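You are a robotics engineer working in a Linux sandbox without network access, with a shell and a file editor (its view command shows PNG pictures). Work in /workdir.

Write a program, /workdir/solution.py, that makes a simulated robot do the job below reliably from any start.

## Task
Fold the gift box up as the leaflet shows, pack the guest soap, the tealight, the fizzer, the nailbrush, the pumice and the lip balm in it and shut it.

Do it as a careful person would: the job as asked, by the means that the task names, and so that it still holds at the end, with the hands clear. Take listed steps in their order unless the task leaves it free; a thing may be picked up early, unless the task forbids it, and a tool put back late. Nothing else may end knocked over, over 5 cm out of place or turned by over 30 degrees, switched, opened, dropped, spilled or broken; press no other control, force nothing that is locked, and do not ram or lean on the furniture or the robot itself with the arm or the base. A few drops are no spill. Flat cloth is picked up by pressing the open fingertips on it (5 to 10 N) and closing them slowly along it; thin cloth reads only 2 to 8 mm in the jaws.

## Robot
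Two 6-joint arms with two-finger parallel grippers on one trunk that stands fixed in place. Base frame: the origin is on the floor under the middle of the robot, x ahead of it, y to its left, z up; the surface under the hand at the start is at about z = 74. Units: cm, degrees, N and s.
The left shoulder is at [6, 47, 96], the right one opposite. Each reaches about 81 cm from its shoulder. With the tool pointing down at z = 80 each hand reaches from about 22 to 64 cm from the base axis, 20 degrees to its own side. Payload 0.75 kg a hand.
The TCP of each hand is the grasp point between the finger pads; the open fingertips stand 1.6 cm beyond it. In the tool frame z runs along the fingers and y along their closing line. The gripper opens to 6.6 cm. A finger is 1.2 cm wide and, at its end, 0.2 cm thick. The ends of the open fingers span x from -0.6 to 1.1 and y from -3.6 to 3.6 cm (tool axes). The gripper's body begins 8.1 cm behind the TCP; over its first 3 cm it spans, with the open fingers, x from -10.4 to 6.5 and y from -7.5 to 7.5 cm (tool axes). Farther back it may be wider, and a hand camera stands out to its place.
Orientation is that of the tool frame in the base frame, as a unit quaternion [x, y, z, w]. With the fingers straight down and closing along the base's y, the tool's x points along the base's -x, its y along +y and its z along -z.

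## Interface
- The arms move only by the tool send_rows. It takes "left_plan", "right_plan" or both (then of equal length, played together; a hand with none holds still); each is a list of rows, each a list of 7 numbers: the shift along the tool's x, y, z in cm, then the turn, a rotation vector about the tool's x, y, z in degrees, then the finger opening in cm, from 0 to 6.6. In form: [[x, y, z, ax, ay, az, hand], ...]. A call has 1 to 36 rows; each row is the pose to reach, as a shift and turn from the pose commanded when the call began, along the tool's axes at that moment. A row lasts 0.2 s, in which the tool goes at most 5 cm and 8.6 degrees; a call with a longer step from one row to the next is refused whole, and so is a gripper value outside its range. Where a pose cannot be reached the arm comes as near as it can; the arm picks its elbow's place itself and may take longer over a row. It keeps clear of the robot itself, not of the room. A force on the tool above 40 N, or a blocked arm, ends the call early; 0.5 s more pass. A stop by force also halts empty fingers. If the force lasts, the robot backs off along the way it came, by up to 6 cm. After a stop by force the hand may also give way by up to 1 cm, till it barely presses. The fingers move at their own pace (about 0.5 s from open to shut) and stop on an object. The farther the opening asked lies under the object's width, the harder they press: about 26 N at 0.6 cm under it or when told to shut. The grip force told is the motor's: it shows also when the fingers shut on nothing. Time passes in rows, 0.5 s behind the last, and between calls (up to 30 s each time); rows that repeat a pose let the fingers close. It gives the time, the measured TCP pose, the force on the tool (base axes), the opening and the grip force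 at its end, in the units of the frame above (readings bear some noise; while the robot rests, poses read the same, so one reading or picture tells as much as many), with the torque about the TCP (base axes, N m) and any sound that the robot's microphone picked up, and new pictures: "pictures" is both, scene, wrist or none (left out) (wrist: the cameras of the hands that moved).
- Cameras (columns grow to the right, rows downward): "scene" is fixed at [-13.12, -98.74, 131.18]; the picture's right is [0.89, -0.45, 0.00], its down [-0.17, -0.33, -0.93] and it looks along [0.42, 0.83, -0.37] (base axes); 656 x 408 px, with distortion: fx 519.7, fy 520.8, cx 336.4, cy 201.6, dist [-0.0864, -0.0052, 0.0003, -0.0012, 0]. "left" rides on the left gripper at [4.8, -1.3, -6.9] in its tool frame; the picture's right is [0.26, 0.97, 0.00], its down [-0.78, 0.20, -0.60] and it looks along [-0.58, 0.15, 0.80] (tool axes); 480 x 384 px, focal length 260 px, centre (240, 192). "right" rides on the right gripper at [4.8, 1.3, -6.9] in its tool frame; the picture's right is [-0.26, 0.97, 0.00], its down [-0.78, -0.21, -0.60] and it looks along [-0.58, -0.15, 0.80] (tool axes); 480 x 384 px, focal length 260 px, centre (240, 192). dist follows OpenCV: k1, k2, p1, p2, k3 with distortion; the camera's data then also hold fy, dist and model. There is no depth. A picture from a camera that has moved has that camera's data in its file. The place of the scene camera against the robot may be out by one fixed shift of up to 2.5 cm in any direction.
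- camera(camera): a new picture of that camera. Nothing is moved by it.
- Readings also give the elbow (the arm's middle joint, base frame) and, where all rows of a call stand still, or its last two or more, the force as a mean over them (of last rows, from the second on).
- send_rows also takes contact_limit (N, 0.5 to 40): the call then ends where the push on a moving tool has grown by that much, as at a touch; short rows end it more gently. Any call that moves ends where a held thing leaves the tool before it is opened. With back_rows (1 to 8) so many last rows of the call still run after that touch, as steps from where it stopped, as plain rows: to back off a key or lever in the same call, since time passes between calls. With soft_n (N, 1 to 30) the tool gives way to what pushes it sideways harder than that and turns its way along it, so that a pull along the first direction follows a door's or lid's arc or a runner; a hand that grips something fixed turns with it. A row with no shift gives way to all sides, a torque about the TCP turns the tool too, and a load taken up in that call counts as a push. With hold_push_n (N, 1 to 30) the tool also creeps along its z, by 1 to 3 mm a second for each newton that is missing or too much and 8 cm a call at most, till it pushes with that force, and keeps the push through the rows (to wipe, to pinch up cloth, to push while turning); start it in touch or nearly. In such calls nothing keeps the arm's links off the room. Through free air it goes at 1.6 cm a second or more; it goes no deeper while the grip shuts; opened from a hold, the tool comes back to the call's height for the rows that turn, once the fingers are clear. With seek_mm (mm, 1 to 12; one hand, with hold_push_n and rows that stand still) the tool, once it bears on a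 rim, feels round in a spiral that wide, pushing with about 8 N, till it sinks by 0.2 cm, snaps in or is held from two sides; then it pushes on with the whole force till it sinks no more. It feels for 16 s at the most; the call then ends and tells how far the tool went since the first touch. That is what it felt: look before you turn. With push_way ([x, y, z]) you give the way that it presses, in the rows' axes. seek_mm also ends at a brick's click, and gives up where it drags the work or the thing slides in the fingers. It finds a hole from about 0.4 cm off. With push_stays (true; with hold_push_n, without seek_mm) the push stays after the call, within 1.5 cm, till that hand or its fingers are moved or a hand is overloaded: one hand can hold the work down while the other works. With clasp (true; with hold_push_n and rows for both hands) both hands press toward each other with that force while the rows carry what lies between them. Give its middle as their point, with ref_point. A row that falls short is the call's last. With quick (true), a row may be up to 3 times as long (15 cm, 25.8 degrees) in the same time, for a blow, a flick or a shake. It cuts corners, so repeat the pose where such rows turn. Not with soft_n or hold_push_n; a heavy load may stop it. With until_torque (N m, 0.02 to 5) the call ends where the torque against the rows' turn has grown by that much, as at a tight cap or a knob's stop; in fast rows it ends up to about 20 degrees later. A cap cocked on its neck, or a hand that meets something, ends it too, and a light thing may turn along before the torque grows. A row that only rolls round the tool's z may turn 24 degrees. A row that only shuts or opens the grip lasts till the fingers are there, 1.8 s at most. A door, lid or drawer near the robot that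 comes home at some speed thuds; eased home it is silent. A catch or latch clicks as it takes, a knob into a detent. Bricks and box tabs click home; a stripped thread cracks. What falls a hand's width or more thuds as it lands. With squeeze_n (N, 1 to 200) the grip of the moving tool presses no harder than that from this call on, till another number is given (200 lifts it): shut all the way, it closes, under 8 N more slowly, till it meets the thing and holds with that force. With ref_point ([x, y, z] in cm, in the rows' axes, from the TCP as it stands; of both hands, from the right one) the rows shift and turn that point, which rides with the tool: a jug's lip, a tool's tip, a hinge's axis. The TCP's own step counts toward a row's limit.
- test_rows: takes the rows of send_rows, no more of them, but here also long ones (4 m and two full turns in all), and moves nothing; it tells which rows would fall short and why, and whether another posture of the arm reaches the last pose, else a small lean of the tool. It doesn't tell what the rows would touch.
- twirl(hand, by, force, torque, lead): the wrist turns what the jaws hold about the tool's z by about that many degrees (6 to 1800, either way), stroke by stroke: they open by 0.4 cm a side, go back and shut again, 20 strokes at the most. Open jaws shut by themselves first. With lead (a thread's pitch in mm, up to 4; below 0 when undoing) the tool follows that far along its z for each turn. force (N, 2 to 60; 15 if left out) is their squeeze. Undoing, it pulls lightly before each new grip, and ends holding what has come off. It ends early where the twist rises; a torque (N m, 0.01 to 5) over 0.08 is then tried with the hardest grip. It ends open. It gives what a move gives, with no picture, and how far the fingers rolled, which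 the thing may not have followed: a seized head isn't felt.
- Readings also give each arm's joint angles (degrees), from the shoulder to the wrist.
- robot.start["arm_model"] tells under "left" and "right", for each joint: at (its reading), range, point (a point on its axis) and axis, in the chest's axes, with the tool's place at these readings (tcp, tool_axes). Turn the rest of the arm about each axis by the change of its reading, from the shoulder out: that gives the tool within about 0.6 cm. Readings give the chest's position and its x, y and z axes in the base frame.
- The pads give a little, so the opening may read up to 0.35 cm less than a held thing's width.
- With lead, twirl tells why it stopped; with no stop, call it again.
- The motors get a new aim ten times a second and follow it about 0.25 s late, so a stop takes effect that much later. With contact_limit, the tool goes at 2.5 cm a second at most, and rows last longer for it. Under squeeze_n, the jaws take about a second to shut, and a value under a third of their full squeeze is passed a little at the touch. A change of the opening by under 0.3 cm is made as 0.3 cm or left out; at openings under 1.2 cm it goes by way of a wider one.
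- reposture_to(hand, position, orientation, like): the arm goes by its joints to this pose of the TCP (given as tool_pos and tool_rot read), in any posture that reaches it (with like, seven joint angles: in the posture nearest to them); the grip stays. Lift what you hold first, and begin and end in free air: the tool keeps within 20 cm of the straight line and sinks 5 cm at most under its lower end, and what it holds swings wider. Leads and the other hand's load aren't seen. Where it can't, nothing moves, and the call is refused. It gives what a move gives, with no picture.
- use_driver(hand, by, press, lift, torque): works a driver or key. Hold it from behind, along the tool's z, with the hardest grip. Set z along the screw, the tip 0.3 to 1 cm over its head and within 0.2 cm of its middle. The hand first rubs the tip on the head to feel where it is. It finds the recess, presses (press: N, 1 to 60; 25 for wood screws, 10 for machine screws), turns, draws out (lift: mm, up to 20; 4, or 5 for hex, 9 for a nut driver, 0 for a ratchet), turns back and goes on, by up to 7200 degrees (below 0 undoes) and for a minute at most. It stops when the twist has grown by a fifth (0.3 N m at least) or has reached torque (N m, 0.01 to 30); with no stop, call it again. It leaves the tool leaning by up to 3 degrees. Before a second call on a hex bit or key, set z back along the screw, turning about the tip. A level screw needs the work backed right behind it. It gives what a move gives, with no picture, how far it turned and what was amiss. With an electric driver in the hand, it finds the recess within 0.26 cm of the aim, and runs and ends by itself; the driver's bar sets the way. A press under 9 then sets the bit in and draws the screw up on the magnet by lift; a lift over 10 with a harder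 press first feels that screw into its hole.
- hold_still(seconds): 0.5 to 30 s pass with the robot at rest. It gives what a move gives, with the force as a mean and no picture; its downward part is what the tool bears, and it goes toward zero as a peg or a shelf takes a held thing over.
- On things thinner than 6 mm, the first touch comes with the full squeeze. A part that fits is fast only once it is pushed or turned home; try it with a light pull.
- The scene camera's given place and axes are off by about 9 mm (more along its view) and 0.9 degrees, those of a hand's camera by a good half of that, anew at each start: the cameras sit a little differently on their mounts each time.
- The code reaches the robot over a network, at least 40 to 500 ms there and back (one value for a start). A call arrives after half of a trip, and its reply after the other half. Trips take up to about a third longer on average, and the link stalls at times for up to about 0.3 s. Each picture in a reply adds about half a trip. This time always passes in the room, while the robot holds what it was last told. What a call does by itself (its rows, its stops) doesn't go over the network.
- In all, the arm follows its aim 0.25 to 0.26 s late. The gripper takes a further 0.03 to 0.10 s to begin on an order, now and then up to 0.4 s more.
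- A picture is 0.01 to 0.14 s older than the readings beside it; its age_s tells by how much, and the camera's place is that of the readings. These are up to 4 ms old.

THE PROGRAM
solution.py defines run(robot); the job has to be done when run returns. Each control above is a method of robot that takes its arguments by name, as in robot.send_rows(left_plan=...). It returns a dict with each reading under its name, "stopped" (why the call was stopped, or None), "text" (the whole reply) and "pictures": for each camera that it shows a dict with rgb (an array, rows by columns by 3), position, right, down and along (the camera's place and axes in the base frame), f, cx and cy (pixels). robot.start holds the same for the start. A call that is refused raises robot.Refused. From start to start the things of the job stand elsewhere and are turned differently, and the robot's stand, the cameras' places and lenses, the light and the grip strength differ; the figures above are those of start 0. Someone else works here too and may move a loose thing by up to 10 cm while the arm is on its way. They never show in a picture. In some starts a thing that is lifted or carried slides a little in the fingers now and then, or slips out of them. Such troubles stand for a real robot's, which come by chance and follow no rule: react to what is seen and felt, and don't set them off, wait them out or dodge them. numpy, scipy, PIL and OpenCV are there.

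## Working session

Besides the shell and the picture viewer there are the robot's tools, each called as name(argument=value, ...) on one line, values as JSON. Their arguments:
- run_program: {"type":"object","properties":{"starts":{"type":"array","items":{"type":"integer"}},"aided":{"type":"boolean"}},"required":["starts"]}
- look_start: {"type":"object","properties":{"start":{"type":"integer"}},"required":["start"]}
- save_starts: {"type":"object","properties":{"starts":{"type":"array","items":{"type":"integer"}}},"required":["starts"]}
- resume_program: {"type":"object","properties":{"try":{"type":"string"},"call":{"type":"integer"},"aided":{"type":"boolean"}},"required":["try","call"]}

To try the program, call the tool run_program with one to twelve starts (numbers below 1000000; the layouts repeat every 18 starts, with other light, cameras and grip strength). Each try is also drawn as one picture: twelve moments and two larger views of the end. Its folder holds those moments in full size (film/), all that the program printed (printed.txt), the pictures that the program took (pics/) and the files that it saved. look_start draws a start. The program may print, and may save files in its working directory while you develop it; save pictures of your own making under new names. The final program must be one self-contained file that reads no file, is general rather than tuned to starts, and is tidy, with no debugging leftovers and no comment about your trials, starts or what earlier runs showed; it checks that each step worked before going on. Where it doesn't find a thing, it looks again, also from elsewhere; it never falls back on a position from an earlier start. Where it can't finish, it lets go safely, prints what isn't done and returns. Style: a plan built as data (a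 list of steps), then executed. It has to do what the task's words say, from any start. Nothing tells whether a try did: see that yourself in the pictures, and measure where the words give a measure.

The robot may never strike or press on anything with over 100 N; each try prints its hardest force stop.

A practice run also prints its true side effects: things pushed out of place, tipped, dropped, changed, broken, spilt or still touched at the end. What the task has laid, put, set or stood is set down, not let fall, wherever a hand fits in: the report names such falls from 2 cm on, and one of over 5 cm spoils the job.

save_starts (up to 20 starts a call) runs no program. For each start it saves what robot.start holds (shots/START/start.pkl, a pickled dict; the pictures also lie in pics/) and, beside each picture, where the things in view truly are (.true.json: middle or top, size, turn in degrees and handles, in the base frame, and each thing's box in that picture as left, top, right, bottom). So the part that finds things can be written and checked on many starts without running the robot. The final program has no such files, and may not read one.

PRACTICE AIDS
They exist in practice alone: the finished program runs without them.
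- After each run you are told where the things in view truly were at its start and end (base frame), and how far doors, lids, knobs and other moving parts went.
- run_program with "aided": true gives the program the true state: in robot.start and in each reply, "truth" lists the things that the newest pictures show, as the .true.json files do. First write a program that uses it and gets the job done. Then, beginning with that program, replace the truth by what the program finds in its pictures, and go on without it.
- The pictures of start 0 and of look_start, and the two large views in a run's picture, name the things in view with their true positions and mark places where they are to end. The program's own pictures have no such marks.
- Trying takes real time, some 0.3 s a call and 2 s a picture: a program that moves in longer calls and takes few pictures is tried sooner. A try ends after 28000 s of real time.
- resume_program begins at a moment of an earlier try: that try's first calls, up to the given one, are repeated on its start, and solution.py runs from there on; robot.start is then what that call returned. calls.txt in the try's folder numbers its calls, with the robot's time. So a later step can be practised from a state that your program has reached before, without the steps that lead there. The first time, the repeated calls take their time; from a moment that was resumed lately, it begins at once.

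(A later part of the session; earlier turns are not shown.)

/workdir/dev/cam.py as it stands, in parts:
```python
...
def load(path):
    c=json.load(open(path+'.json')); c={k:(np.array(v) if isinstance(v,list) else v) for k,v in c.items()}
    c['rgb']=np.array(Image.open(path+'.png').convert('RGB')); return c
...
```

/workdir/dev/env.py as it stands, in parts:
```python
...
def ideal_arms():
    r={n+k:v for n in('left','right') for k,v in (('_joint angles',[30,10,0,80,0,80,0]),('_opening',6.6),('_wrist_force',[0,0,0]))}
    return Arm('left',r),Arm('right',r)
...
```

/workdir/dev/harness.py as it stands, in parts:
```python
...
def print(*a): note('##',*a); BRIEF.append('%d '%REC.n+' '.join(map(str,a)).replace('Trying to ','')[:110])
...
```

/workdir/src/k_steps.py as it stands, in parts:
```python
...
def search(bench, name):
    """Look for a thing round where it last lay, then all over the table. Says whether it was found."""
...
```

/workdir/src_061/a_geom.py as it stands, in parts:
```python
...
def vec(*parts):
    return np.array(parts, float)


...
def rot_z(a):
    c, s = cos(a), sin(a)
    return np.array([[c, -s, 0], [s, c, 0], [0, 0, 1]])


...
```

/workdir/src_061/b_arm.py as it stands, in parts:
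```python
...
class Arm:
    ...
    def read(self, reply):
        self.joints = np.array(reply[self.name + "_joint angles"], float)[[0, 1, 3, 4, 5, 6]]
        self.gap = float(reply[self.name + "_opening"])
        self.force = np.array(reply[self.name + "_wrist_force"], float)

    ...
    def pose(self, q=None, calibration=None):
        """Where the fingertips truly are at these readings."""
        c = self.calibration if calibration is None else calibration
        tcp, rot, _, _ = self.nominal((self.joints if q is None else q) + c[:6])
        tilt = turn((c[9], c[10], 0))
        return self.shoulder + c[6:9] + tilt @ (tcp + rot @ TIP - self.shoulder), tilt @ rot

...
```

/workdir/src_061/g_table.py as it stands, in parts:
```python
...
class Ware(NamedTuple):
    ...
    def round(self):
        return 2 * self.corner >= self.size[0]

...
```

```bash
cd /workdir; cat dev/harness.py dev/build.py dev/cb.py dev/lg.sh dev/lg.py dev/fr.py dev/pp.py; ls runs/061_start33 runs/061_start33/pics | head -60
```

```text
import pickle, base64, zlib, time, traceback, builtins
np.set_printoptions(suppress=True, linewidth=200, precision=2)
LOG=[]; VIEWS=[]; OFF=np.zeros(3); ASSIST=False; UNTIL=None; STEPS=None; BRIEF=[]; STEP=-1; SPY=()
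def note(*a): LOG.append('%d %.0f '%(REC.n,REC.t)+' '.join(map(str,a)))
def print(*a): note('##',*a); BRIEF.append('%d '%REC.n+' '.join(map(str,a)).replace('Trying to ','')[:110])
def tname(p): return p.replace(' wing',' lid wing').replace('flap','lid flap')
ab=lambda k:''.join(w[0] for w in k.split()).upper() if ' ' in k else k
class Rec:
    def __init__(s, robot, n0=0):
        s.robot=robot; s.start=robot.start; s.Refused=robot.Refused; s.log=[]; s.n=n0; s.truth={}; s.fresh={}; s.hands=None; s.t=0; s._old={}
        s.eat(robot.start)
    def eat(s, r):
        s.t=r.get('time',s.t)
        if r.get('truth') and r.get('pictures'):
            s.fresh={t['name'].replace('gift box ',''):t for t in r['truth']}; s.truth.update(s.fresh)
    def __getattr__(s, k):
        f=getattr(s.robot,k)
        def g(**kw):
            spy=k=='send_rows' and STEP in SPY
            if spy: kw['pictures']='both'
            try: r=f(**kw)
            except s.Refused as e: note('REFUSED',k,e); raise
            s.n+=1; s.eat(r)
            e=dict(n=s.n,call=k,kw=kw,reply={a:b for a,b in r.items() if a not in('pictures','truth')},pics=list(r.get('pictures',{})))
            if s.hands is not None: e['arms']={a.name:dict(aim=a.aim.copy(),cal=a.calibration.copy(),drag=a.drag.copy()) for a in s.hands.arms}
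            s.log.append(e)
            x=[l for l in r.get('text','').split('\n') if l and (not l.startswith(('left','right','time','chest','taken','stops so','stopped')) or 'reach' in l)]
            if r.get('stopped') or x: note('!!',(r.get('stopped') or '')[:90],x)
            if spy and s.hands is not None: note('spy',s.news(),s.where())
            return r
        return g
    def where(s):
        t=s.truth.get('gift box')
        if not t: return ''
        p=vec(*t['centre'][:2],t['yaw'])+OFF; R=rot_z(p[2])
        return 'box %s '%p.round(1)+' '.join('%s %s F%s'%(a.name[0],((a.pose(np.array(s.log[-1]['reply'][a.name+'_joint angles'])[[0,1,3,4,5,6]])[0]-vec(*p[:2],74))@R).round(1),(np.array(s.log[-1]['reply'][a.name+'_wrist_force'])@R).round()) for a in s.hands.arms)
    def news(s):
        now={ab(k):'%.0f'%(t['now']+0.01) for k,t in sorted(s.fresh.items()) if 'now' in t}
        out=' '.join('%s=%s'%(k,v) for k,v in now.items() if abs(float(s._old.get(k,0))-float(v))>0.9); s._old.update(now); return out
def true_box(b):
    t=REC.fresh.get('gift box'); place=vec(*t['centre'][:2],t['yaw'])+OFF if t else None
    return place,{p:REC.fresh[tname(p)]['now'] for p in PANELS if 'now' in REC.fresh.get(tname(p),{})}
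_view=Hands.view
def _logged(self,arm):
    v=_view(self,arm)
    VIEWS.append(dict(n=REC.n,arm=arm.name,joints=arm.joints.copy(),gap=arm.gap,cal=arm.calibration.copy(),png=cv2.imencode('.png',v.rgb)[1].tobytes(),f=v.focal,c=v.centre,truth=dict(REC.truth),fresh=list(REC.fresh),off=OFF.copy(),other=self.other(arm).joints.copy()))
    return v
Hands.view=_logged
_track=track; SHARES=[]
def track(*a):
    r=_track(*a); SHARES.append(round(r[2],2)); return r
_glance=Bench.glance
def glance(b,arm,search=False):
    before=b.box; doubts=dict(b.doubts); SHARES.clear(); ok=_glance(b,arm,search)
    VIEWS[-1].update(prior=(before.place,before.angles,doubts),post=(b.box.place,b.box.angles,dict(b.doubts)),search=search)
    place,ang=true_box(b); s='glance %s%s #%d %s'%(arm.name[0],'*'*search,len(VIEWS)-1,SHARES)
    s+=' '+' '.join('%s=%.0f~%.0f'%(ab(p),b.box.angles[p],b.doubts[p]) for p in PANELS if doubts[p]>4 or abs(b.box.angles[p]-before.angles[p])>3)
    if place is not None:
        e=wrap(b.box.place-place); bad={p:a for p,a in ang.items() if abs(a-b.box.angles[p])>5}
        s+=' err %s | %s'%(e.round(1),REC.news())
        if bad: s+=' BAD '+' '.join('%s %.0f/%.0f'%(ab(p),b.box.angles[p],a) for p,a in bad.items())
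        if ASSIST:
            if np.hypot(*e[:2])>0.7 or abs(e[2])>2.5: b.box=b.box.at(place); s+=' SETPLACE'
            bad|={p:a for p,a in ang.items() if b.doubts[p]>4.9}
            b.box=b.box.bent(bad); b.doubts|={p:2.0 for p in bad}; ok=True
    else: s+=' at %s'%b.box.place.round(1)
    note(s); return ok
Bench.glance=glance
_shift=Bench.shift
def shift(b,place): note('shift',b.box.place.round(1),'->',place.round(1)); _shift(b,place)
Bench.shift=shift
_prep=Bench.prepare
def prepare(b,make,liked):
    arm,T=_prep(b,make,liked); note('prepared',arm.name,'q',arm.aim.round(),'hold',b.holder[0].aim.round()); return arm,T
Bench.prepare=prepare
_miss=Bench.miss
def miss(b,arm,stroke,touch):
    m=_miss(b,arm,stroke,touch); note('   miss',(m@rot_z(b.box.place[2])).round(2),'F',(arm.force@rot_z(b.box.place[2])).round()); return m
Bench.miss=miss
_sight=sight_ware
def sight_ware(b,views,name,*a):
    r=_sight(b,views,name,*a); t=REC.fresh.get(name); VIEWS[-1]['ware']=name
    note('sight #%d'%(len(VIEWS)-1),name,r,b.wares.get(name),t and (vec(*t['centre'][:2],t['yaw'])+OFF).round(1),sorted(round(c,1) for c,m,p in find_wares.options if m==name)); return r
_held=Haul.held_by
def held_by(h,arm): note('gap %.2f of %.1f'%(arm.gap,h.width)); return _held(h,arm)
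Haul.held_by=held_by
def checkpoint(b,name,index):
    h=b.holder and (b.hands.arms.index(b.holder[0]),[(t.point,t.force) for t in b.holder[1].touches],tuple(b.holder[1][1:]),b.holder[2])
    st=dict(n=REC.n,arms=[dict(a.__dict__) for a in b.hands.arms],place=b.box.place,angles=b.box.angles,holder=h,depth=list(b.depth.values()),off=OFF.copy(),index=index,first=FIRST,
        rest={k:v for k,v in b.__dict__.items() if k not in('hands','box','holder','depth')})
    pickle.dump(st,open('ck_%s.pkl'%name,'wb'))
def begin(robot):
    global REC,FIRST
    sts=[pickle.loads(zlib.decompress(base64.b64decode(s))) for s in STATE]
    now=np.array([np.array(robot.start[n+'_joint angles'])[[0,1,3,4,5,6]] for n in('left','right')])
    st=min(sts,key=lambda s:np.abs(np.array([a['joints'] for a in s['arms']])-now).sum()) if sts and robot.start['time']>1 else None
    REC=Rec(robot,st['n'] if st else 0); hands=Hands(REC); REC.hands=hands; b=Bench(hands)
    if st:
        for a,d in zip(hands.arms,st['arms']): a.__dict__.update(d)
        b.__dict__.update(st['rest']); b.box=Box(st['place'],st['angles']); b.depth=dict(zip(hands.arms,st['depth'])); OFF[:]=st['off']; FIRST=st['first']
        if st['holder']:
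            i,t,rest,held=st['holder']; b.holder=hands.arms[i],Stroke([Touch(p,b.box,f) for p,f in t],*rest),held
    return b,st
def save(b):
    pickle.dump(REC.log,open('log.pkl','wb')); open('log.txt','w').write('\n'.join(LOG)+'\n')
    pickle.dump(dict(views=VIEWS,cal={a.name:a.calibration for a in b.hands.arms}),open('views.pkl','wb'))
    builtins.print('\n'.join(BRIEF[-5:]))
def run(robot):
    global FIRST,STEP
    t0=time.time(); b,st=begin(robot); k=-1
    try:
        if not st:
            if not attempt(b,Step('find',chart_table)): return
            FIRST=b.box.place; VIEWS[0]['place']=FIRST; g=REC.truth.get('gift box')
            if g: OFF[:]=wrap(FIRST-vec(*g['centre'][:2],g['yaw']))
            note('charted',FIRST,'off',OFF,'edge',b.edge,'leaflet',b.leaflet[0],{n[:3]:p.round(1).tolist() for n,p in b.wares.items()})
        plan=make_plan(Box(FIRST))
        for k in range(st['index'] if st else 0,min(st['index']+STEPS,len(plan)) if st and STEPS else UNTIL or len(plan)):
            STEP=k; checkpoint(b,str(k),k); note('== step',k,plan[k].what)
            if not attempt(b,plan[k],TRIES): break
        else: k+=1; checkpoint(b,str(k),k)
        attempt(b,Step('clear',finish),1)
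    except Exception: print(traceback.format_exc()[-700:]); BRIEF.append(LOG[-1][-400:])
    finally:
        BRIEF.append('reached step %d, call %d, t %.0f, real %.0f'%(k,REC.n,REC.t,time.time()-t0)); save(b)
TRIES=4
# usage: build.py "python settings or file" [run:checkpoint ...]
import sys,glob,base64,zlib,pickle,os
src=''.join(open(f).read() for f in sorted(glob.glob('/workdir/src/*.py')))
state=[]
for a in sys.argv[2:]:
    run,ck=a.split(':'); raw=open(f'/workdir/runs/{run}/ck_{ck}.pkl','rb').read(); state.append(base64.b64encode(zlib.compress(raw)).decode())
    print(run,'resume call',pickle.loads(raw)['n'])
extra=open(sys.argv[1]).read() if os.path.exists(sys.argv[1]) else sys.argv[1]
out=src+'\nSTATE=%r\n'%state+open('/workdir/dev/harness.py').read()+'\n'+extra+'\n'
compile(out,'solution.py','exec'); open('/workdir/solution.py','w').write(out)
# cb.py run a b : calls in the box frame (box place from the last logged view)
exec(open('/workdir/dev/env.py').read())
run=sys.argv[1]; L=pickle.load(open(f'/workdir/runs/{run}/log.pkl','rb')); a,b=int(sys.argv[2]),int(sys.argv[3])
V=[v for v in pickle.load(open(f'/workdir/runs/{run}/views.pkl','rb'))['views'] if 'post' in v and v['n']<=a]
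p=V[-1]['post'][0]; R=rot_z(p[2]); O=vec(*p[:2],74); print('box',p.round(1))
arms={x.name:x for x in ideal_arms()}
f=lambda v,n=1:' '.join(('%.'+str(n)+'f')%x for x in v)
for e in L:
    if a<=e['n']<=b:
        r=e['reply']; s='%d'%e['n']
        for n,arm in arms.items():
            if (n+'_plan' in e['kw'] or e['kw'].get('hand')==n) and (len(sys.argv)<5 or n[0] in sys.argv[4]):
                arm.read(r); arm.calibration=e['arms'][n]['cal']; tip,rot=arm.pose()
                s+=' |%s %s aim %s g%.1f/%.1f F %s'%(n[0],f((tip-O)@R),f((arm.pose(e['arms'][n]['aim'])[0]-O)@R),arm.gap,e['kw'].get(n+'_plan',[[0]*7])[-1][6],f(arm.force@R,0))
        print(s,'click'*r.get('text','').count('click'),(r.get('stopped') or '')[:40])
#!/bin/bash
# lg.sh run from to
sed 's/np.float64//g; s/  */ /g; s/\[ /[/g; s/\. / /g; s/\.\]/]/g' runs/$1/log.txt | awk -v a=$2 -v b=$3 '$1>=a && $1<=b' | cut -c1-${4:-200}
# lg.py run arm first last : tip pose, dq, drag per call
exec(open('/workdir/dev/env.py').read())
log=pickle.load(open('runs/%s/log.pkl'%sys.argv[1],'rb')); arms={a.name:a for a in ideal_arms()}
for name in sys.argv[2].split(','):
  a=arms[name]
  for e in log:
    if int(sys.argv[3])<=e['n']<=int(sys.argv[4]) and e['call']=='send_rows':
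        d=e['arms'][name]; a.calibration=d['cal']; a.read(e['reply'])
        print(name[0],e['n'],'t%.1f'%e['reply']['time'],'tip',a.pose()[0].round(2),'q',a.joints.round(1),'dq',(a.joints-d['aim']).round(1),'drag',d['drag'].round(1),'F',a.force.round(0))
# fr.py runs: the pinch of the front roll
exec(open('/workdir/dev/env.py').read())
import re
for run in sys.argv[1:]:
    L=pickle.load(open(f'/workdir/runs/{run}/log.pkl','rb')); txt=open(f'/workdir/runs/{run}/log.txt').read()
    a=int(re.search(r'(\d+) \d+ == step 4',txt).group(1)); m=re.search(r'(\d+) \d+ == step 5',txt); b=int(m.group(1)) if m else 10**6
    Vs=pickle.load(open(f'/workdir/runs/{run}/views.pkl','rb'))['views']
    ks=[i for i,e in enumerate(L) if a<e['n']<=b and e['kw'].get('squeeze_n')==10]
    print('==',run,a,b,len(ks))
    for i in ks[:1]:
        p=[v for v in Vs if 'post' in v and v['n']<=L[i]['n']][-1]['post'][0]; R=rot_z(p[2]); O=vec(*p[:2],74)
        n=[x for x in('left','right') if x+'_plan' in L[i]['kw'] and L[i]['kw'][x+'_plan'][0][6]>0][0]
        arm={x.name:x for x in ideal_arms()}[n]
        for e in L[i-8:i+4]:
            r=e['reply']; arm.read(r); arm.calibration=e['arms'][n]['cal']; tip,rot=arm.pose(); t=(tip-O)@R; am=(arm.pose(e['arms'][n]['aim'])[0]-O)@R
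            tilt=np.degrees(np.arcsin((R.T@rot[:,2])[1]))
            print('  %d y%.1f z%.2f aim %.1f %.1f tilt%.0f g%.1f/%.1f G%.0f F%s'%(e['n'],t[1],t[2],am[1],am[2],tilt,arm.gap,e['kw'].get(n+'_plan',[[0]*7])[-1][6],r[n+'_finger_force'],(arm.force@R).round()[1:]),'click'*r.get('text','').count('click'),(r.get('stopped') or '')[:20])
# pp.py run name name ... : pictures side by side
import sys
from PIL import Image
run=sys.argv[1]; names=sys.argv[2:]; W=Image.new('RGB',(560*min(len(names),2),448*((len(names)+1)//2)))
for i,n in enumerate(names):
    im=Image.open(f'/workdir/runs/{run}/pics/{n}.png').convert('RGB')
    if 'scene' in n: im=im.crop((230,200,430,360))
    W.paste(im.resize((560,448),Image.LANCZOS),((i%2)*560,(i//2)*448))
W.save('/workdir/v/a.png')
runs/061_start33:
calls.txt
ck_0.pkl
ck_1.pkl
ck_2.pkl
ck_3.pkl
ck_4.pkl
film
film.png
log.pkl
log.txt
pics
printed.txt
solution.py
views.pkl

runs/061_start33/pics:
000_left.json
000_left.png
000_right.json
000_right.png
000_scene.json
000_scene.png
003_left.json
003_left.png
003_right.json
003_right.png
005_left.json
005_left.png
005_right.json
005_right.png
006_left.json
006_left.png
006_right.json
006_right.png
008_left.json
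008_left.png
008_right.json
008_right.png
010_left.json
010_left.png
010_right.json
010_right.png
011_left.json
011_left.png
011_right.json
011_right.png
013_left.json
013_left.png
013_right.json
013_right.png
017_left.json
017_left.png
018_left.json
018_left.png
020_left.json
020_left.png
022_right.json
022_right.png
024_right.json
```

```bash
cd /workdir; cat > dev/fr.py <<'EOF'
# fr.py runs: the pinch of the front roll
exec(open('/workdir/dev/env.py').read())
import re
for run in sys.argv[1:]:
    L=pickle.load(open(f'/workdir/runs/{run}/log.pkl','rb')); txt=open(f'/workdir/runs/{run}/log.txt').read()
    a=int(re.search(r'(\d+) \d+ == step 4',txt).group(1)); m=re.search(r'(\d+) \d+ == step 5',txt); b=int(m.group(1)) if m else 10**6
    Vs=pickle.load(open(f'/workdir/runs/{run}/views.pkl','rb'))['views']
    def op(e): return [(x,e['kw'][x+'_plan'][-1][6]) for x in('left','right') if x+'_plan' in e['kw']]
    ks=[(i,x) for i,e in enumerate(L) if a<e['n']<=b for x,o in op(e) if abs(o-1.2)<1e-6]
    print('==',run,a,b,len(ks))
    for i,n in ks[:1]:
        p=[v for v in Vs if 'post' in v and v['n']<=L[i]['n']][-1]['post'][0]; R=rot_z(p[2]); O=vec(*p[:2],74)
        arm={x.name:x for x in ideal_arms()}[n]
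        for e in L[i-int(os.environ.get('B',4)):i+int(os.environ.get('A',9))]:
            if n+'_plan' not in e['kw']: continue
            r=e['reply']; arm.read(r); arm.calibration=e['arms'][n]['cal']; tip,rot=arm.pose(); t=(tip-O)@R; am=(arm.pose(e['arms'][n]['aim'])[0]-O)@R
            tilt=np.degrees(np.arcsin((R.T@rot[:,2])[1])); spin=np.degrees(np.arcsin((R.T@rot[:,2])[0]))
            print('  %d %s x%.1f y%.1f z%.2f aim %.1f %.1f tilt%.0f/%.0f g%.1f/%.1f G%.0f F%s'%(e['n'],n[0],t[0],t[1],t[2],am[1],am[2],tilt,spin,arm.gap,e['kw'].get(n+'_plan',[[0]*7])[-1][6],r[n+'_finger_force'],(arm.force@R).round()[1:]),'click'*r.get('text','').count('click'),(r.get('stopped') or '')[:20])
EOF
head -20 dev/env.py; python dev/fr.py 061_start33 061_start35 061_start37 061_start48 061_start44
```

```text
import sys,glob,pickle
exec(''.join(open(f).read() for f in sorted(glob.glob('/workdir/src/*.py'))))
np.set_printoptions(suppress=True, linewidth=200, precision=2)
def ideal_arms():
    r={n+k:v for n in('left','right') for k,v in (('_joint angles',[30,10,0,80,0,80,0]),('_opening',6.6),('_wrist_force',[0,0,0]))}
    return Arm('left',r),Arm('right',r)
def load_views(run):
    D=pickle.load(open(f'/workdir/runs/{run}/views.pkl','rb')); out=[]
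    for d in D['views']:
        a={x.name:x for x in ideal_arms()}[d['arm']]; a.joints=d['joints']; a.gap=d['gap']; a.calibration=d['cal'] if np.any(d['cal']) else D['cal'][d['arm']]
        v=View(dict(rgb=cv2.imdecode(np.frombuffer(d['png'],np.uint8),1),f=d['f'][0],fy=d['f'][1],cx=d['c'][0],cy=d['c'][1]),a); v.d=d; out.append(v)
    return out
def grid_png(ims,cols,path='/workdir/v/a.png',scale=1):
    from PIL import Image
    ims=list(ims)+[0*ims[0]]*(-len(ims)%cols)
    im=Image.fromarray(np.vstack([np.hstack(ims[r:r+cols]) for r in range(0,len(ims),cols)]).astype(np.uint8))
    im.resize((int(im.width*scale),int(im.height*scale)),Image.LANCZOS).save(path)
== 061_start33 95 1000000 1Traceback (most recent call last):
  File "/workdir/dev/fr.py", line 14, in <module>
    for e in L[i-int(os.environ.get('B',4)):i+int(os.environ.get('A',9))]:
                     ^^
NameError: name 'os' is not defined. Did you mean: 'cos'? Or did you forget to import 'os'?
```

```bash
cd /workdir; A=8 python dev/fr.py 061_start34 061_start39 061_start40 061_start42 061_start43 061_start45 061_start47
```

```text
== 061_start34 132 184 2Traceback (most recent call last):
  File "/workdir/dev/fr.py", line 14, in <module>
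    for e in L[i-int(os.environ.get('B',4)):i+int(os.environ.get('A',9))]:
                     ^^
NameError: name 'os' is not defined. Did you mean: 'cos'? Or did you forget to import 'os'?
```

```bash
cd /workdir; sed -i 's/^import re/import re,os/' dev/fr.py; python dev/fr.py 061_start33 061_start35 061_start37 061_start48 061_start44
```

```text
== 061_start33 95 1000000 1
  126 l x0.2 y-6.2 z0.50 aim -5.4 -0.4 tilt-1/0 g3.3/3.3 G3 F[3. 2.]  stopped in row 4 (le
  127 l x0.1 y-6.1 z0.50 aim -5.4 -0.4 tilt-1/0 g3.3/3.3 G4 F[-5. 19.]  
  128 l x0.2 y-6.4 z0.46 aim -5.5 0.3 tilt-0/0 g2.8/2.5 G16 F[3. 2.]  
  129 l x0.2 y-6.6 z0.42 aim -5.7 0.5 tilt-0/0 g2.4/1.8 G32 F[3. 1.]  
  130 l x0.2 y-6.7 z0.42 aim -6.0 0.5 tilt-0/-0 g2.2/1.2 G27 F[ 7. -2.]  
  131 l x0.1 y-6.8 z0.43 aim -7.1 0.4 tilt0/-0 g2.1/0.0 G30 F[13. -6.]  
  132 l x0.3 y-7.1 z0.39 aim -7.8 1.1 tilt14/0 g2.0/0.0 G32 F[ 15. -11.]  
  133 l x0.1 y-7.5 z0.31 aim -7.8 1.1 tilt13/1 g1.4/0.0 G33 F[ 12. -11.]  
  134 l x0.0 y-7.5 z0.56 aim -7.8 1.1 tilt14/0 g1.4/0.0 G33 F[13. -7.]  
  135 l x0.0 y-7.4 z0.55 aim -7.8 1.1 tilt14/0 g1.4/0.0 G33 F[13. -8.]  
  136 l x-0.1 y-7.5 z0.58 aim -7.8 1.1 tilt14/0 g1.4/0.0 G33 F[10. -9.]  
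  137 l x-0.0 y-7.5 z0.64 aim -7.8 1.1 tilt14/0 g1.4/0.0 G33 F[12. -6.]  
  138 l x0.0 y-9.0 z6.11 aim -8.9 6.5 tilt13/0 g6.6/6.6 G0 F[ 5. -5.]  
== 061_start35 110 1000000 1
  137 r x-0.2 y-6.5 z0.49 aim -5.0 -0.4 tilt-1/4 g3.3/3.3 G0 F[-2.  3.]  stopped in row 4 (ri
  138 r x-0.0 y-6.2 z0.54 aim -5.0 -0.4 tilt-1/5 g3.3/3.3 G0 F[-12.  19.]  
  139 r x-0.1 y-6.3 z0.54 aim -5.2 0.3 tilt-0/5 g2.8/2.5 G16 F[1. 3.]  
  140 r x-0.1 y-6.4 z0.55 aim -5.5 0.5 tilt-0/5 g2.6/1.8 G27 F[ 4. -0.]  
  141 r x-0.0 y-6.6 z0.55 aim -5.8 0.5 tilt0/5 g2.4/1.2 G31 F[ 3. -2.]  
  142 r x-0.1 y-6.6 z0.52 aim -7.1 0.4 tilt1/5 g2.3/0.0 G30 F[ 6. -6.]  
  143 r x-0.1 y-7.4 z0.42 aim -8.2 1.2 tilt14/5 g1.4/0.0 G32 F[ 12. -10.]  
  144 r x-0.1 y-7.4 z0.51 aim -8.2 1.2 tilt14/5 g1.4/0.0 G33 F[ 12. -10.]  
  145 r x-0.0 y-7.4 z0.66 aim -8.2 1.2 tilt14/5 g1.4/0.0 G33 F[10. -8.]  
  146 r x0.1 y-7.4 z0.68 aim -8.2 1.2 tilt14/5 g1.4/0.0 G33 F[10. -9.]  
  147 r x0.1 y-7.4 z0.69 aim -8.2 1.2 tilt14/5 g1.4/0.0 G34 F[11. -8.]  
  148 r x0.1 y-7.4 z0.64 aim -8.2 1.2 tilt14/5 g1.4/0.0 G33 F[11. -9.]  
  149 r x-0.5 y-9.0 z6.26 aim -8.9 6.4 tilt14/5 g6.6/6.6 G0 F[ 5. -4.]  
== 061_start37 111 1000000 1
  139 r x-0.1 y-5.8 z0.55 aim -5.3 -0.2 tilt0/-10 g3.6/3.3 G21 F[1. 2.]  stopped in row 4 (ri
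  140 r x-0.1 y-5.8 z0.55 aim -5.3 -0.2 tilt0/-10 g3.6/3.3 G20 F[-8. 16.]  
  141 r x-0.1 y-6.0 z0.58 aim -5.5 0.3 tilt0/-10 g3.2/2.5 G25 F[ 5. -0.]  
  142 r x-0.1 y-6.2 z0.62 aim -5.8 0.6 tilt0/-10 g2.8/1.8 G27 F[ 7. -4.]  
  143 r x-0.1 y-6.2 z0.61 aim -6.1 0.6 tilt0/-9 g2.7/1.2 G30 F[ 9. -5.]  
  144 r x-0.2 y-6.4 z0.56 aim -7.1 0.5 tilt1/-9 g2.6/0.0 G28 F[14. -6.]  
  145 r x-0.2 y-7.3 z0.58 aim -7.8 1.1 tilt14/-10 g1.4/0.0 G33 F[ 10. -10.]  
  146 r x-0.1 y-7.3 z0.61 aim -7.8 1.1 tilt13/-10 g1.4/0.0 G33 F[11. -8.]  
  147 r x-0.1 y-7.2 z0.62 aim -7.8 1.1 tilt13/-10 g1.4/0.0 G33 F[14. -8.]  
  148 r x-0.1 y-7.2 z0.67 aim -7.8 1.1 tilt14/-10 g1.4/0.0 G33 F[13. -8.]  
  149 r x-0.1 y-7.3 z0.62 aim -7.8 1.1 tilt13/-10 g1.4/0.0 G33 F[13. -8.]  
  150 r x-0.0 y-7.2 z0.65 aim -7.8 1.1 tilt13/-10 g1.4/0.0 G33 F[13. -8.]  
  151 r x0.9 y-8.5 z6.15 aim -8.6 6.4 tilt13/-10 g6.6/6.6 G0 F[ 1. -5.]  
== 061_start48 120 1000000 1
  151 r x-0.2 y-5.9 z0.47 aim -5.3 -0.4 tilt-0/-0 g3.6/3.3 G7 F[-3. -1.]  stopped in row 4 (ri
  152 r x-0.2 y-5.9 z0.47 aim -5.3 -0.4 tilt-0/-0 g3.6/3.3 G10 F[-16.  15.]  
  153 r x-0.2 y-5.9 z0.47 aim -5.5 0.2 tilt0/0 g3.6/2.5 G20 F[ 8. -2.]  
  154 r x-0.1 y-6.0 z0.47 aim -5.7 0.5 tilt0/0 g3.5/1.8 G18 F[11. -4.]  
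  155 r x-0.1 y-6.0 z0.47 aim -6.0 0.5 tilt1/0 g3.2/1.2 G18 F[12. -5.]  
  156 r x-0.3 y-6.2 z0.48 aim -7.1 0.4 tilt1/0 g3.1/0.0 G20 F[16. -6.]  
  157 r x-0.4 y-6.7 z0.50 aim -7.9 1.1 tilt14/-0 g2.4/0.0 G18 F[ 15. -11.]  
  158 r x-0.3 y-6.8 z0.50 aim -7.9 1.1 tilt14/-0 g2.2/0.0 G19 F[15. -9.]  
  159 r x-0.3 y-6.9 z0.51 aim -7.9 1.1 tilt14/-0 g2.1/0.0 G17 F[ 16. -11.]  
  160 r x-0.3 y-7.0 z0.47 aim -7.9 1.1 tilt14/-0 g2.1/0.0 G21 F[ 16. -11.]  
  161 r x-0.2 y-7.0 z0.46 aim -7.9 1.1 tilt14/-0 g2.0/0.0 G20 F[ 16. -11.]  
  162 r x-0.2 y-7.0 z0.51 aim -7.9 1.1 tilt14/-0 g2.0/0.0 G19 F[15. -5.]  
  163 r x-0.3 y-8.5 z6.10 aim -8.4 6.3 tilt13/0 g6.6/6.6 G0 F[ 8. -4.]  
== 061_start44 120 207 0
```

```bash
cd /workdir; A=8 python dev/fr.py 061_start34 061_start39 061_start40 061_start42 061_start43 061_start45 061_start47
```

```text
== 061_start34 132 184 2
  168 l x0.3 y-6.0 z0.56 aim -5.4 -0.5 tilt-1/-5 g3.3/3.3 G3 F[4. 2.]  stopped in row 5 (le
  169 l x0.2 y-6.0 z0.61 aim -5.4 -0.5 tilt-0/-5 g3.2/3.3 G3 F[-7. 16.]  
  170 l x0.2 y-6.3 z0.58 aim -5.5 0.3 tilt-0/-5 g2.6/2.5 G7 F[6. 1.]  
  171 l x0.2 y-6.6 z0.58 aim -5.7 0.6 tilt-0/-5 g2.0/1.8 G21 F[5. 1.]  
  172 l x0.2 y-7.0 z0.63 aim -6.0 0.6 tilt-0/-5 g1.2/1.2 G6 F[4. 2.]  stopped in row 2 (le
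  173 l x0.2 y-7.0 z0.53 aim -6.0 0.6 tilt-1/-5 g1.2/1.2 G5 F[-19.   8.]  
  174 l x0.2 y-7.1 z0.58 aim -7.1 0.4 tilt-0/-5 g0.8/0.0 G33 F[9. 3.]  
  175 l x0.3 y-7.3 z1.93 aim -7.1 2.2 tilt-0/-5 g1.6/1.6 G0 F[ 6. -6.]  
  176 l x0.3 y-7.1 z1.98 aim -7.1 2.2 tilt-0/-5 g0.8/0.0 G21 F[ 4. -1.]  
  177 l x0.3 y-7.1 z1.98 aim -7.6 0.9 tilt0/-5 g0.8/0.0 G21 F[-1. 14.]  
  178 l x0.3 y-7.1 z1.98 aim -8.0 -0.0 tilt0/-5 g0.8/0.0 G21 F[-1. 19.]  
  179 l x0.3 y-7.1 z1.79 aim -8.4 -0.9 tilt-0/-5 g0.8/0.0 G21 F[-4. 24.] clickclick 
== 061_start39 120 165 1
  152 l x0.0 y-6.0 z1.44 aim -4.8 1.3 tilt-1/-5 g3.7/3.6 G6 F[-18.   8.]  
  153 l x0.0 y-6.2 z0.71 aim -5.4 -0.4 tilt-1/-5 g3.4/3.3 G3 F[-10.  20.]  
  154 l x0.1 y-6.5 z0.67 aim -5.5 0.3 tilt-0/-5 g2.7/2.5 G10 F[4. 3.]  
  155 l x0.1 y-6.7 z0.63 aim -5.7 0.6 tilt-0/-5 g2.2/1.8 G17 F[ 3. -1.]  
  156 l x0.0 y-7.0 z0.68 aim -6.0 0.6 tilt-0/-5 g1.6/1.2 G25 F[2. 1.]  
  157 l x-0.0 y-7.3 z0.68 aim -7.1 0.4 tilt-0/-5 g0.8/0.0 G20 F[8. 0.]  
  158 l x0.1 y-7.4 z1.92 aim -7.1 2.2 tilt-0/-5 g1.6/1.6 G0 F[ 5. -6.]  
  159 l x0.2 y-7.4 z1.92 aim -7.1 2.2 tilt-0/-5 g0.9/0.0 G11 F[ 8. -0.]  
  160 l x0.2 y-7.4 z1.83 aim -7.6 0.9 tilt-0/-5 g0.9/0.0 G12 F[-7. 14.] clickclick 
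  161 l x0.2 y-7.3 z1.79 aim -7.1 1.6 tilt-0/-4 g0.9/0.0 G11 F[-7.  0.]  
  162 l x-0.1 y-7.1 z1.98 aim -7.1 1.6 tilt0/-5 g2.4/2.4 G0 F[-3. -3.]  
  163 l x0.1 y-7.2 z7.87 aim -7.1 8.0 tilt-0/-5 g6.6/6.6 G0 F[ 1. -5.]  
== 061_start40 129 188 1
  173 l x-0.1 y-6.7 z0.60 aim -5.4 0.3 tilt-0/-10 g2.2/2.5 G22 F[-2.  0.]  stopped in row 3 (le
  174 l x-0.0 y-6.5 z0.65 aim -5.4 0.3 tilt-0/-10 g2.5/2.5 G4 F[ 2. -1.]  stopped in row 2 (le
  175 l x-0.1 y-6.5 z0.59 aim -5.4 0.3 tilt-0/-10 g2.5/2.5 G5 F[-6. 11.]  
  176 l x-0.1 y-6.8 z0.62 aim -5.6 0.6 tilt0/-10 g1.9/1.8 G10 F[ 9. -2.]  
  177 l x-0.1 y-7.1 z0.64 aim -5.9 0.6 tilt-0/-10 g1.3/1.2 G7 F[ 7. -3.]  
  178 l x-0.1 y-7.2 z0.63 aim -7.1 0.5 tilt-0/-10 g0.8/0.0 G27 F[ 2. -3.]  
  179 l x0.3 y-7.5 z1.72 aim -7.1 2.3 tilt-1/-9 g1.6/1.6 G0 F[ 2. -6.]  
  180 l x0.2 y-7.3 z2.09 aim -7.1 2.3 tilt-0/-9 g0.8/0.0 G22 F[ 3. -0.]  
  181 l x0.2 y-7.3 z2.10 aim -7.6 0.9 tilt-0/-9 g0.8/0.0 G22 F[-5. 17.]  
  182 l x0.2 y-7.3 z2.00 aim -8.0 -0.0 tilt-0/-9 g0.8/0.0 G22 F[ 0. 21.]  
  183 l x0.2 y-7.3 z1.96 aim -8.4 -0.9 tilt-0/-10 g0.8/0.0 G22 F[-0. 28.] clickclick 
  184 l x0.2 y-7.3 z1.91 aim -7.1 1.7 tilt-0/-9 g0.8/0.0 G21 F[-10.  -0.]  
== 061_start42 134 177 1
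  164 l x0.3 y-5.8 z0.66 aim -5.4 -0.4 tilt-0/-5 g3.2/3.3 G4 F[-2.  1.]  stopped in row 4 (le
  165 l x0.3 y-5.8 z0.57 aim -5.4 -0.4 tilt-0/-5 g3.2/3.3 G3 F[-11.  16.]  
  166 l x0.3 y-6.1 z0.58 aim -5.5 0.3 tilt0/-5 g2.6/2.5 G7 F[5. 2.]  
  167 l x0.3 y-6.4 z0.63 aim -5.7 0.6 tilt0/-5 g2.0/1.8 G10 F[5. 0.]  
  168 l x0.3 y-6.7 z0.64 aim -6.0 0.6 tilt0/-5 g1.3/1.2 G8 F[ 6. -0.]  
  169 l x0.3 y-6.9 z0.60 aim -7.1 0.4 tilt0/-5 g0.8/0.0 G19 F[ 9. -1.]  
  170 l x0.3 y-7.2 z1.87 aim -7.1 2.2 tilt-0/-5 g1.6/1.6 G0 F[ 6. -6.]  
  171 l x0.4 y-7.0 z1.87 aim -7.1 2.2 tilt0/-5 g0.8/0.0 G19 F[ 4. -3.]  
  172 l x0.3 y-7.0 z1.87 aim -7.6 1.0 tilt0/-5 g0.8/0.0 G19 F[ 3. 15.] clickclick 
  173 l x0.4 y-7.0 z1.87 aim -7.1 1.6 tilt0/-5 g0.8/0.0 G19 F[-4.  1.]  
  174 l x-0.0 y-7.0 z1.98 aim -7.1 1.6 tilt0/-5 g2.4/2.4 G0 F[-3. -2.]  
  175 l x0.2 y-7.2 z7.76 aim -7.1 8.0 tilt-0/-4 g6.6/6.6 G0 F[-0. -6.]  
== 061_start43 121 162 1
  147 l x0.1 y-6.0 z0.54 aim -5.3 -0.5 tilt-1/-10 g3.3/3.3 G0 F[4. 1.]  stopped in row 5 (le
  148 l x0.0 y-6.0 z0.50 aim -5.3 -0.5 tilt-0/-10 g3.3/3.3 G1 F[ 0. 15.]  
  149 l x-0.0 y-6.3 z0.61 aim -5.4 0.3 tilt0/-10 g2.7/2.5 G8 F[11. -1.]  
  150 l x0.0 y-6.4 z0.62 aim -5.6 0.6 tilt0/-10 g2.4/1.8 G20 F[ 7. -2.]  
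  151 l x0.0 y-6.6 z0.60 aim -5.9 0.6 tilt0/-11 g2.0/1.2 G17 F[10. -4.]  
  152 l x0.0 y-7.2 z0.63 aim -7.1 0.5 tilt-0/-10 g0.8/0.0 G20 F[-0. -3.]  
  153 l x0.3 y-7.4 z1.62 aim -7.1 2.3 tilt-1/-9 g1.6/1.6 G0 F[ 5. -5.]  
  154 l x0.3 y-7.2 z1.71 aim -7.1 2.3 tilt-0/-10 g0.9/0.0 G15 F[ 9. -1.]  
  155 l x0.3 y-7.3 z1.67 aim -7.6 0.8 tilt-1/-9 g0.9/0.0 G15 F[-8. 12.]  
  156 l x0.2 y-7.2 z1.62 aim -8.0 -0.1 tilt-0/-10 g0.9/0.0 G15 F[-0. 18.]  
  157 l x0.3 y-7.2 z1.57 aim -8.4 -1.1 tilt-0/-9 g0.9/0.0 G15 F[-8. 23.] clickclick 
  158 l x0.2 y-7.2 z1.58 aim -7.1 1.7 tilt-1/-10 g0.9/0.0 G15 F[2. 0.]  
== 061_start45 113 151 1
  138 r x-0.0 y-5.7 z1.93 aim -4.7 1.3 tilt-0/-10 g3.7/3.6 G5 F[-3. 11.]  
  139 r x-0.1 y-6.0 z0.49 aim -5.3 -0.3 tilt-0/-10 g3.4/3.3 G4 F[-2. 14.]  
  140 r x-0.1 y-6.1 z0.51 aim -5.4 0.3 tilt-0/-10 g3.0/2.5 G14 F[ 6. -1.]  
  141 r x-0.1 y-6.4 z0.57 aim -5.7 0.6 tilt0/-10 g2.5/1.8 G17 F[ 8. -3.]  
  142 r x-0.1 y-6.6 z0.55 aim -6.0 0.6 tilt0/-9 g2.0/1.2 G20 F[-1. -7.]  
  143 r x-0.1 y-7.2 z0.54 aim -7.1 0.5 tilt-0/-10 g0.8/0.0 G20 F[ 7. -3.]  
  144 r x-0.2 y-7.4 z2.00 aim -7.1 2.3 tilt-1/-10 g1.6/1.6 G0 F[ 3. -6.]  
  145 r x-0.2 y-7.2 z2.13 aim -7.1 2.3 tilt-0/-10 g0.8/0.0 G16 F[ 5. -0.]  
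  146 r x-0.2 y-7.2 z2.08 aim -7.5 1.1 tilt-0/-10 g0.8/0.0 G15 F[-6. 14.]  
  147 r x-0.2 y-7.2 z1.81 aim -7.8 0.4 tilt-0/-10 g0.9/0.0 G11 F[ 1. 17.] clickclick 
  148 r x-0.2 y-7.2 z1.81 aim -7.1 1.7 tilt-0/-10 g0.9/0.0 G11 F[-8.  0.]  
  149 r x0.1 y-6.9 z2.15 aim -7.1 1.7 tilt0/-10 g2.4/2.4 G0 F[-2. -2.]  
== 061_start47 110 169 1
  157 l x0.1 y-5.8 z2.00 aim -4.8 1.3 tilt-0/5 g3.7/3.6 G5 F[-3. 12.]  
  158 l x0.0 y-6.1 z0.60 aim -5.4 -0.4 tilt-0/5 g3.3/3.3 G30 F[-11.  14.]  
  159 l x0.1 y-6.4 z0.56 aim -5.5 0.3 tilt-1/5 g2.6/2.5 G7 F[ 6. -1.]  
  160 l x0.1 y-6.7 z0.56 aim -5.7 0.6 tilt-0/5 g2.0/1.8 G13 F[ 7. -3.]  
  161 l x0.0 y-7.1 z0.61 aim -6.0 0.6 tilt-1/5 g1.3/1.2 G6 F[ 5. -4.]  
  162 l x0.1 y-7.2 z0.57 aim -7.1 0.4 tilt-0/5 g0.8/0.0 G28 F[10. -4.]  
  163 l x0.2 y-7.4 z2.15 aim -7.1 2.2 tilt-1/5 g1.6/1.6 G0 F[ 4. -5.]  
  164 l x0.2 y-7.3 z2.20 aim -7.1 2.2 tilt-1/5 g0.9/0.0 G9 F[ 7. -0.]  
  165 l x0.1 y-7.3 z2.14 aim -7.6 1.0 tilt-0/5 g0.9/0.0 G11 F[ 0. 14.] clickclick 
  166 l x0.2 y-7.2 z2.10 aim -7.1 1.6 tilt-0/5 g0.9/0.0 G10 F[-8.  0.]  
  167 l x-0.2 y-6.9 z2.31 aim -7.1 1.6 tilt0/5 g2.4/2.4 G0 F[-0. -3.]  
  168 l x-0.1 y-7.3 z8.05 aim -7.1 8.0 tilt-0/5 g6.6/6.6 G0 F[-0. -5.]  
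```

```bash
cd /workdir; dev/lg.sh 061_start33 137 175 230; echo; dev/lg.sh 061_start44 120 215 230 | grep -v miss
```

```text
137 382 ## Trying to roll the front wall over and lock it: the tabs jam on the base.
144 398 glance l* #43 [(0.94)] FW=51~2 WT=88~4 IW=19~4 err [0 0.1 0.1] | FW=52 IW=74 LFE=85 LS=87 WT=43 BAD WT 88/43 IW 19/74
144 398 shift [40.1 4.3 180 ] -> [40 0 170]
145 411 glance l #44 [(0.87)] WT=92~3 IW=22~3 err [-0 0.7 -0.1] | BAD WT 92/43 IW 22/74
152 423 glance l* #45 [(0.95)] FW=48~2 err [-0 0.1 -0.3] | BAD WT 91/43 IW 22/74
154 430 glance r #46 [(0.86)] err [0.2 0.6 -0.6] | LS=86 BAD WT 92/43 IW 24/74
157 439 glance l #47 [(0.95)] err [0.4 0.2 -1.6] | BAD WT 91/43 IW 24/74
157 439 prepared left q [23 26 116 75 35 -49] hold [44 50 87 59 32 -53]
166 459 !! stopped in row 2 (left hand): the force on the tool passed its limit at 47 N (the readings []
166 459 ## Trying to roll the front wall over and lock it: stopped in row 2 (left hand): the force on the tool passed its limit at 47 N (the readings are from after the stop); the commanded pose is now the measured one.
173 475 glance l* #48 [(0.93)] FW=52~2 WT=88~4 IW=19~4 err [0.1 0.2 -0.5] | IW=68 LFE=84 WT=46 BAD WT 88/46 IW 19/68
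173 475 shift [40.1 0.3 170.4] -> [38.5 5 190 ]
174 486 glance l #49 [(0.8)] WT=85~3 IW=16~4 err [0 0 -0.7] | BAD WT 85/46 IW 16/68

120 307 glance l* #45 [(0.81)] RS=84~2 RFE=86~2 err [-0 0.1 0.5] | RFE=88
120 307 == step 4 roll the front wall over and lock it
123 318 glance r #46 [(0.97)] err [-0 -0 0.5] | 
126 325 glance l #47 [(0.95)] err [0.1 0.1 0.4] | 
126 325 prepared left q [41 32 91 4 56 38] hold [50 47 86 14 34 -138]
131 343 glance l* #48 [(0.74)] FW=2~2 err [0.1 0.1 -0.5] | 
137 362 glance l* #49 [(0.74)] FW=8~2 err [0.2 0.1 -0.4] | 
140 370 glance r #50 [(0.99)] err [-0 0.1 -0.5] | FW=9
143 378 glance l #51 [(0.78)] err [0.2 -0 -0.3] | 
143 378 prepared left q [24 25 118 62 38 -28] hold [43 49 90 57 32 -36]
150 395 !! stopped in row 3 (left hand): the force on the tool passed its limit at 40 N (the readings []
150 395 ## Trying to roll the front wall over and lock it: stopped in row 3 (left hand): the force on the tool passed its limit at 40 N (the readings are from after the stop); the commanded pose is now the measured one.
157 409 glance l* #52 [(0.67)] FW=46~2 WT=53~4 IW=12~4 err [-0.1 -0 0.2] | FW=52 IW=24 LFE=89 WT=36 BAD FW 46/52 WT 53/36 IW 12/24
157 409 shift [39.9 0.4 180.5] -> [41.5 5 170 ]
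158 420 glance l #53 [(0.89)] err [0 -0 -0] | BAD FW 46/52 WT 53/36 IW 12/24
165 433 glance l* #54 [(0.69)] err [-0.1 -0.1 0.2] | LFE=88 BAD WT 51/36 IW 10/24
167 439 glance r #55 [(0.87)] err [0.1 -0.1 0.4] | BAD WT 51/36 IW 10/24
170 447 glance l #56 [0.0] err [0.1 -0.1 0.4] | BAD WT 51/36 IW 10/24
171 450 glance l* #57 [(0.65)] err [-0 -0.1 0.2] | BAD WT 50/36 IW 9/24
172 452 prepared left q [17 27 116 67 37 -46] hold [48 56 75 46 34 -140]
177 466 !! stopped in row 4 (left hand): the force on the tool passed its limit at 40 N (the readings []
177 466 ## Trying to roll the front wall over and lock it: stopped in row 4 (left hand): the force on the tool passed its limit at 40 N (the readings are from after the stop); the commanded pose is now the measured one.
184 480 glance l* #58 [(0.64)] FW=47~2 WT=53~4 IW=11~4 RS=81~2 LS=79~2 err [-0 -0 0.1] | FW=54 IW=23 LFE=89 LS=78 RS=82 WT=35 BAD FW 47/54 WT 53/35 IW 11/23
184 480 shift [41.5 4.6 169.5] -> [37 7.5 190 ]
185 490 glance l #59 [(0.87)] err [0 0.2 0.1] | BAD FW 47/54 WT 53/35 IW 11/23
192 502 glance l* #60 [(0.74)] RS=85~2 err [-0 0 -0.2] | FW=53 LFE=88 RBE=-35 RS=85 BAD WT 51/35 IW 9/23
194 514 glance r #61 [(0.85)] err [0 0.1 0.3] | BAD WT 51/35 IW 9/23
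197 523 glance l #62 [0.0] err [0 0.1 0.3] | BAD WT 51/35 IW 9/23
198 527 glance l* #63 [(0.71)] err [0.1 -0.2 0.2] | BAD WT 50/35 IW 8/23
199 530 prepared left q [21 12 144 91 30 125] hold [53 55 77 47 30 -136]
203 542 ## Trying to roll the front wall over and lock it: the left arm can't reach [35.6 13.1 77.6].
207 554 glance l* #64 [(0.67)] FW=92~2 WT=90~4 IW=89~4 err [-0.6 2.9 0.5] | FW=54 IW=24 LBE=-24 LFE=89 LS=81 WT=36 BAD FW 92/54 WT 90/36 IW 89/24
207 554 == step 5 turn in the left back ear
207 554 shift [36.7 7.4 188.9] -> [40 0 180]
209 561 glance r #65 [(0.4)] WT=90~4 IW=89~4 err [-0.6 2.9 0.5] | BAD FW 92/54 WT 90/36 IW 89/24
210 563 glance l* #66 [(0.52)] WT=90~4 IW=89~4 err [-0.7 2.3 0.9] | BAD FW 91/54 WT 90/36 IW 89/24
```

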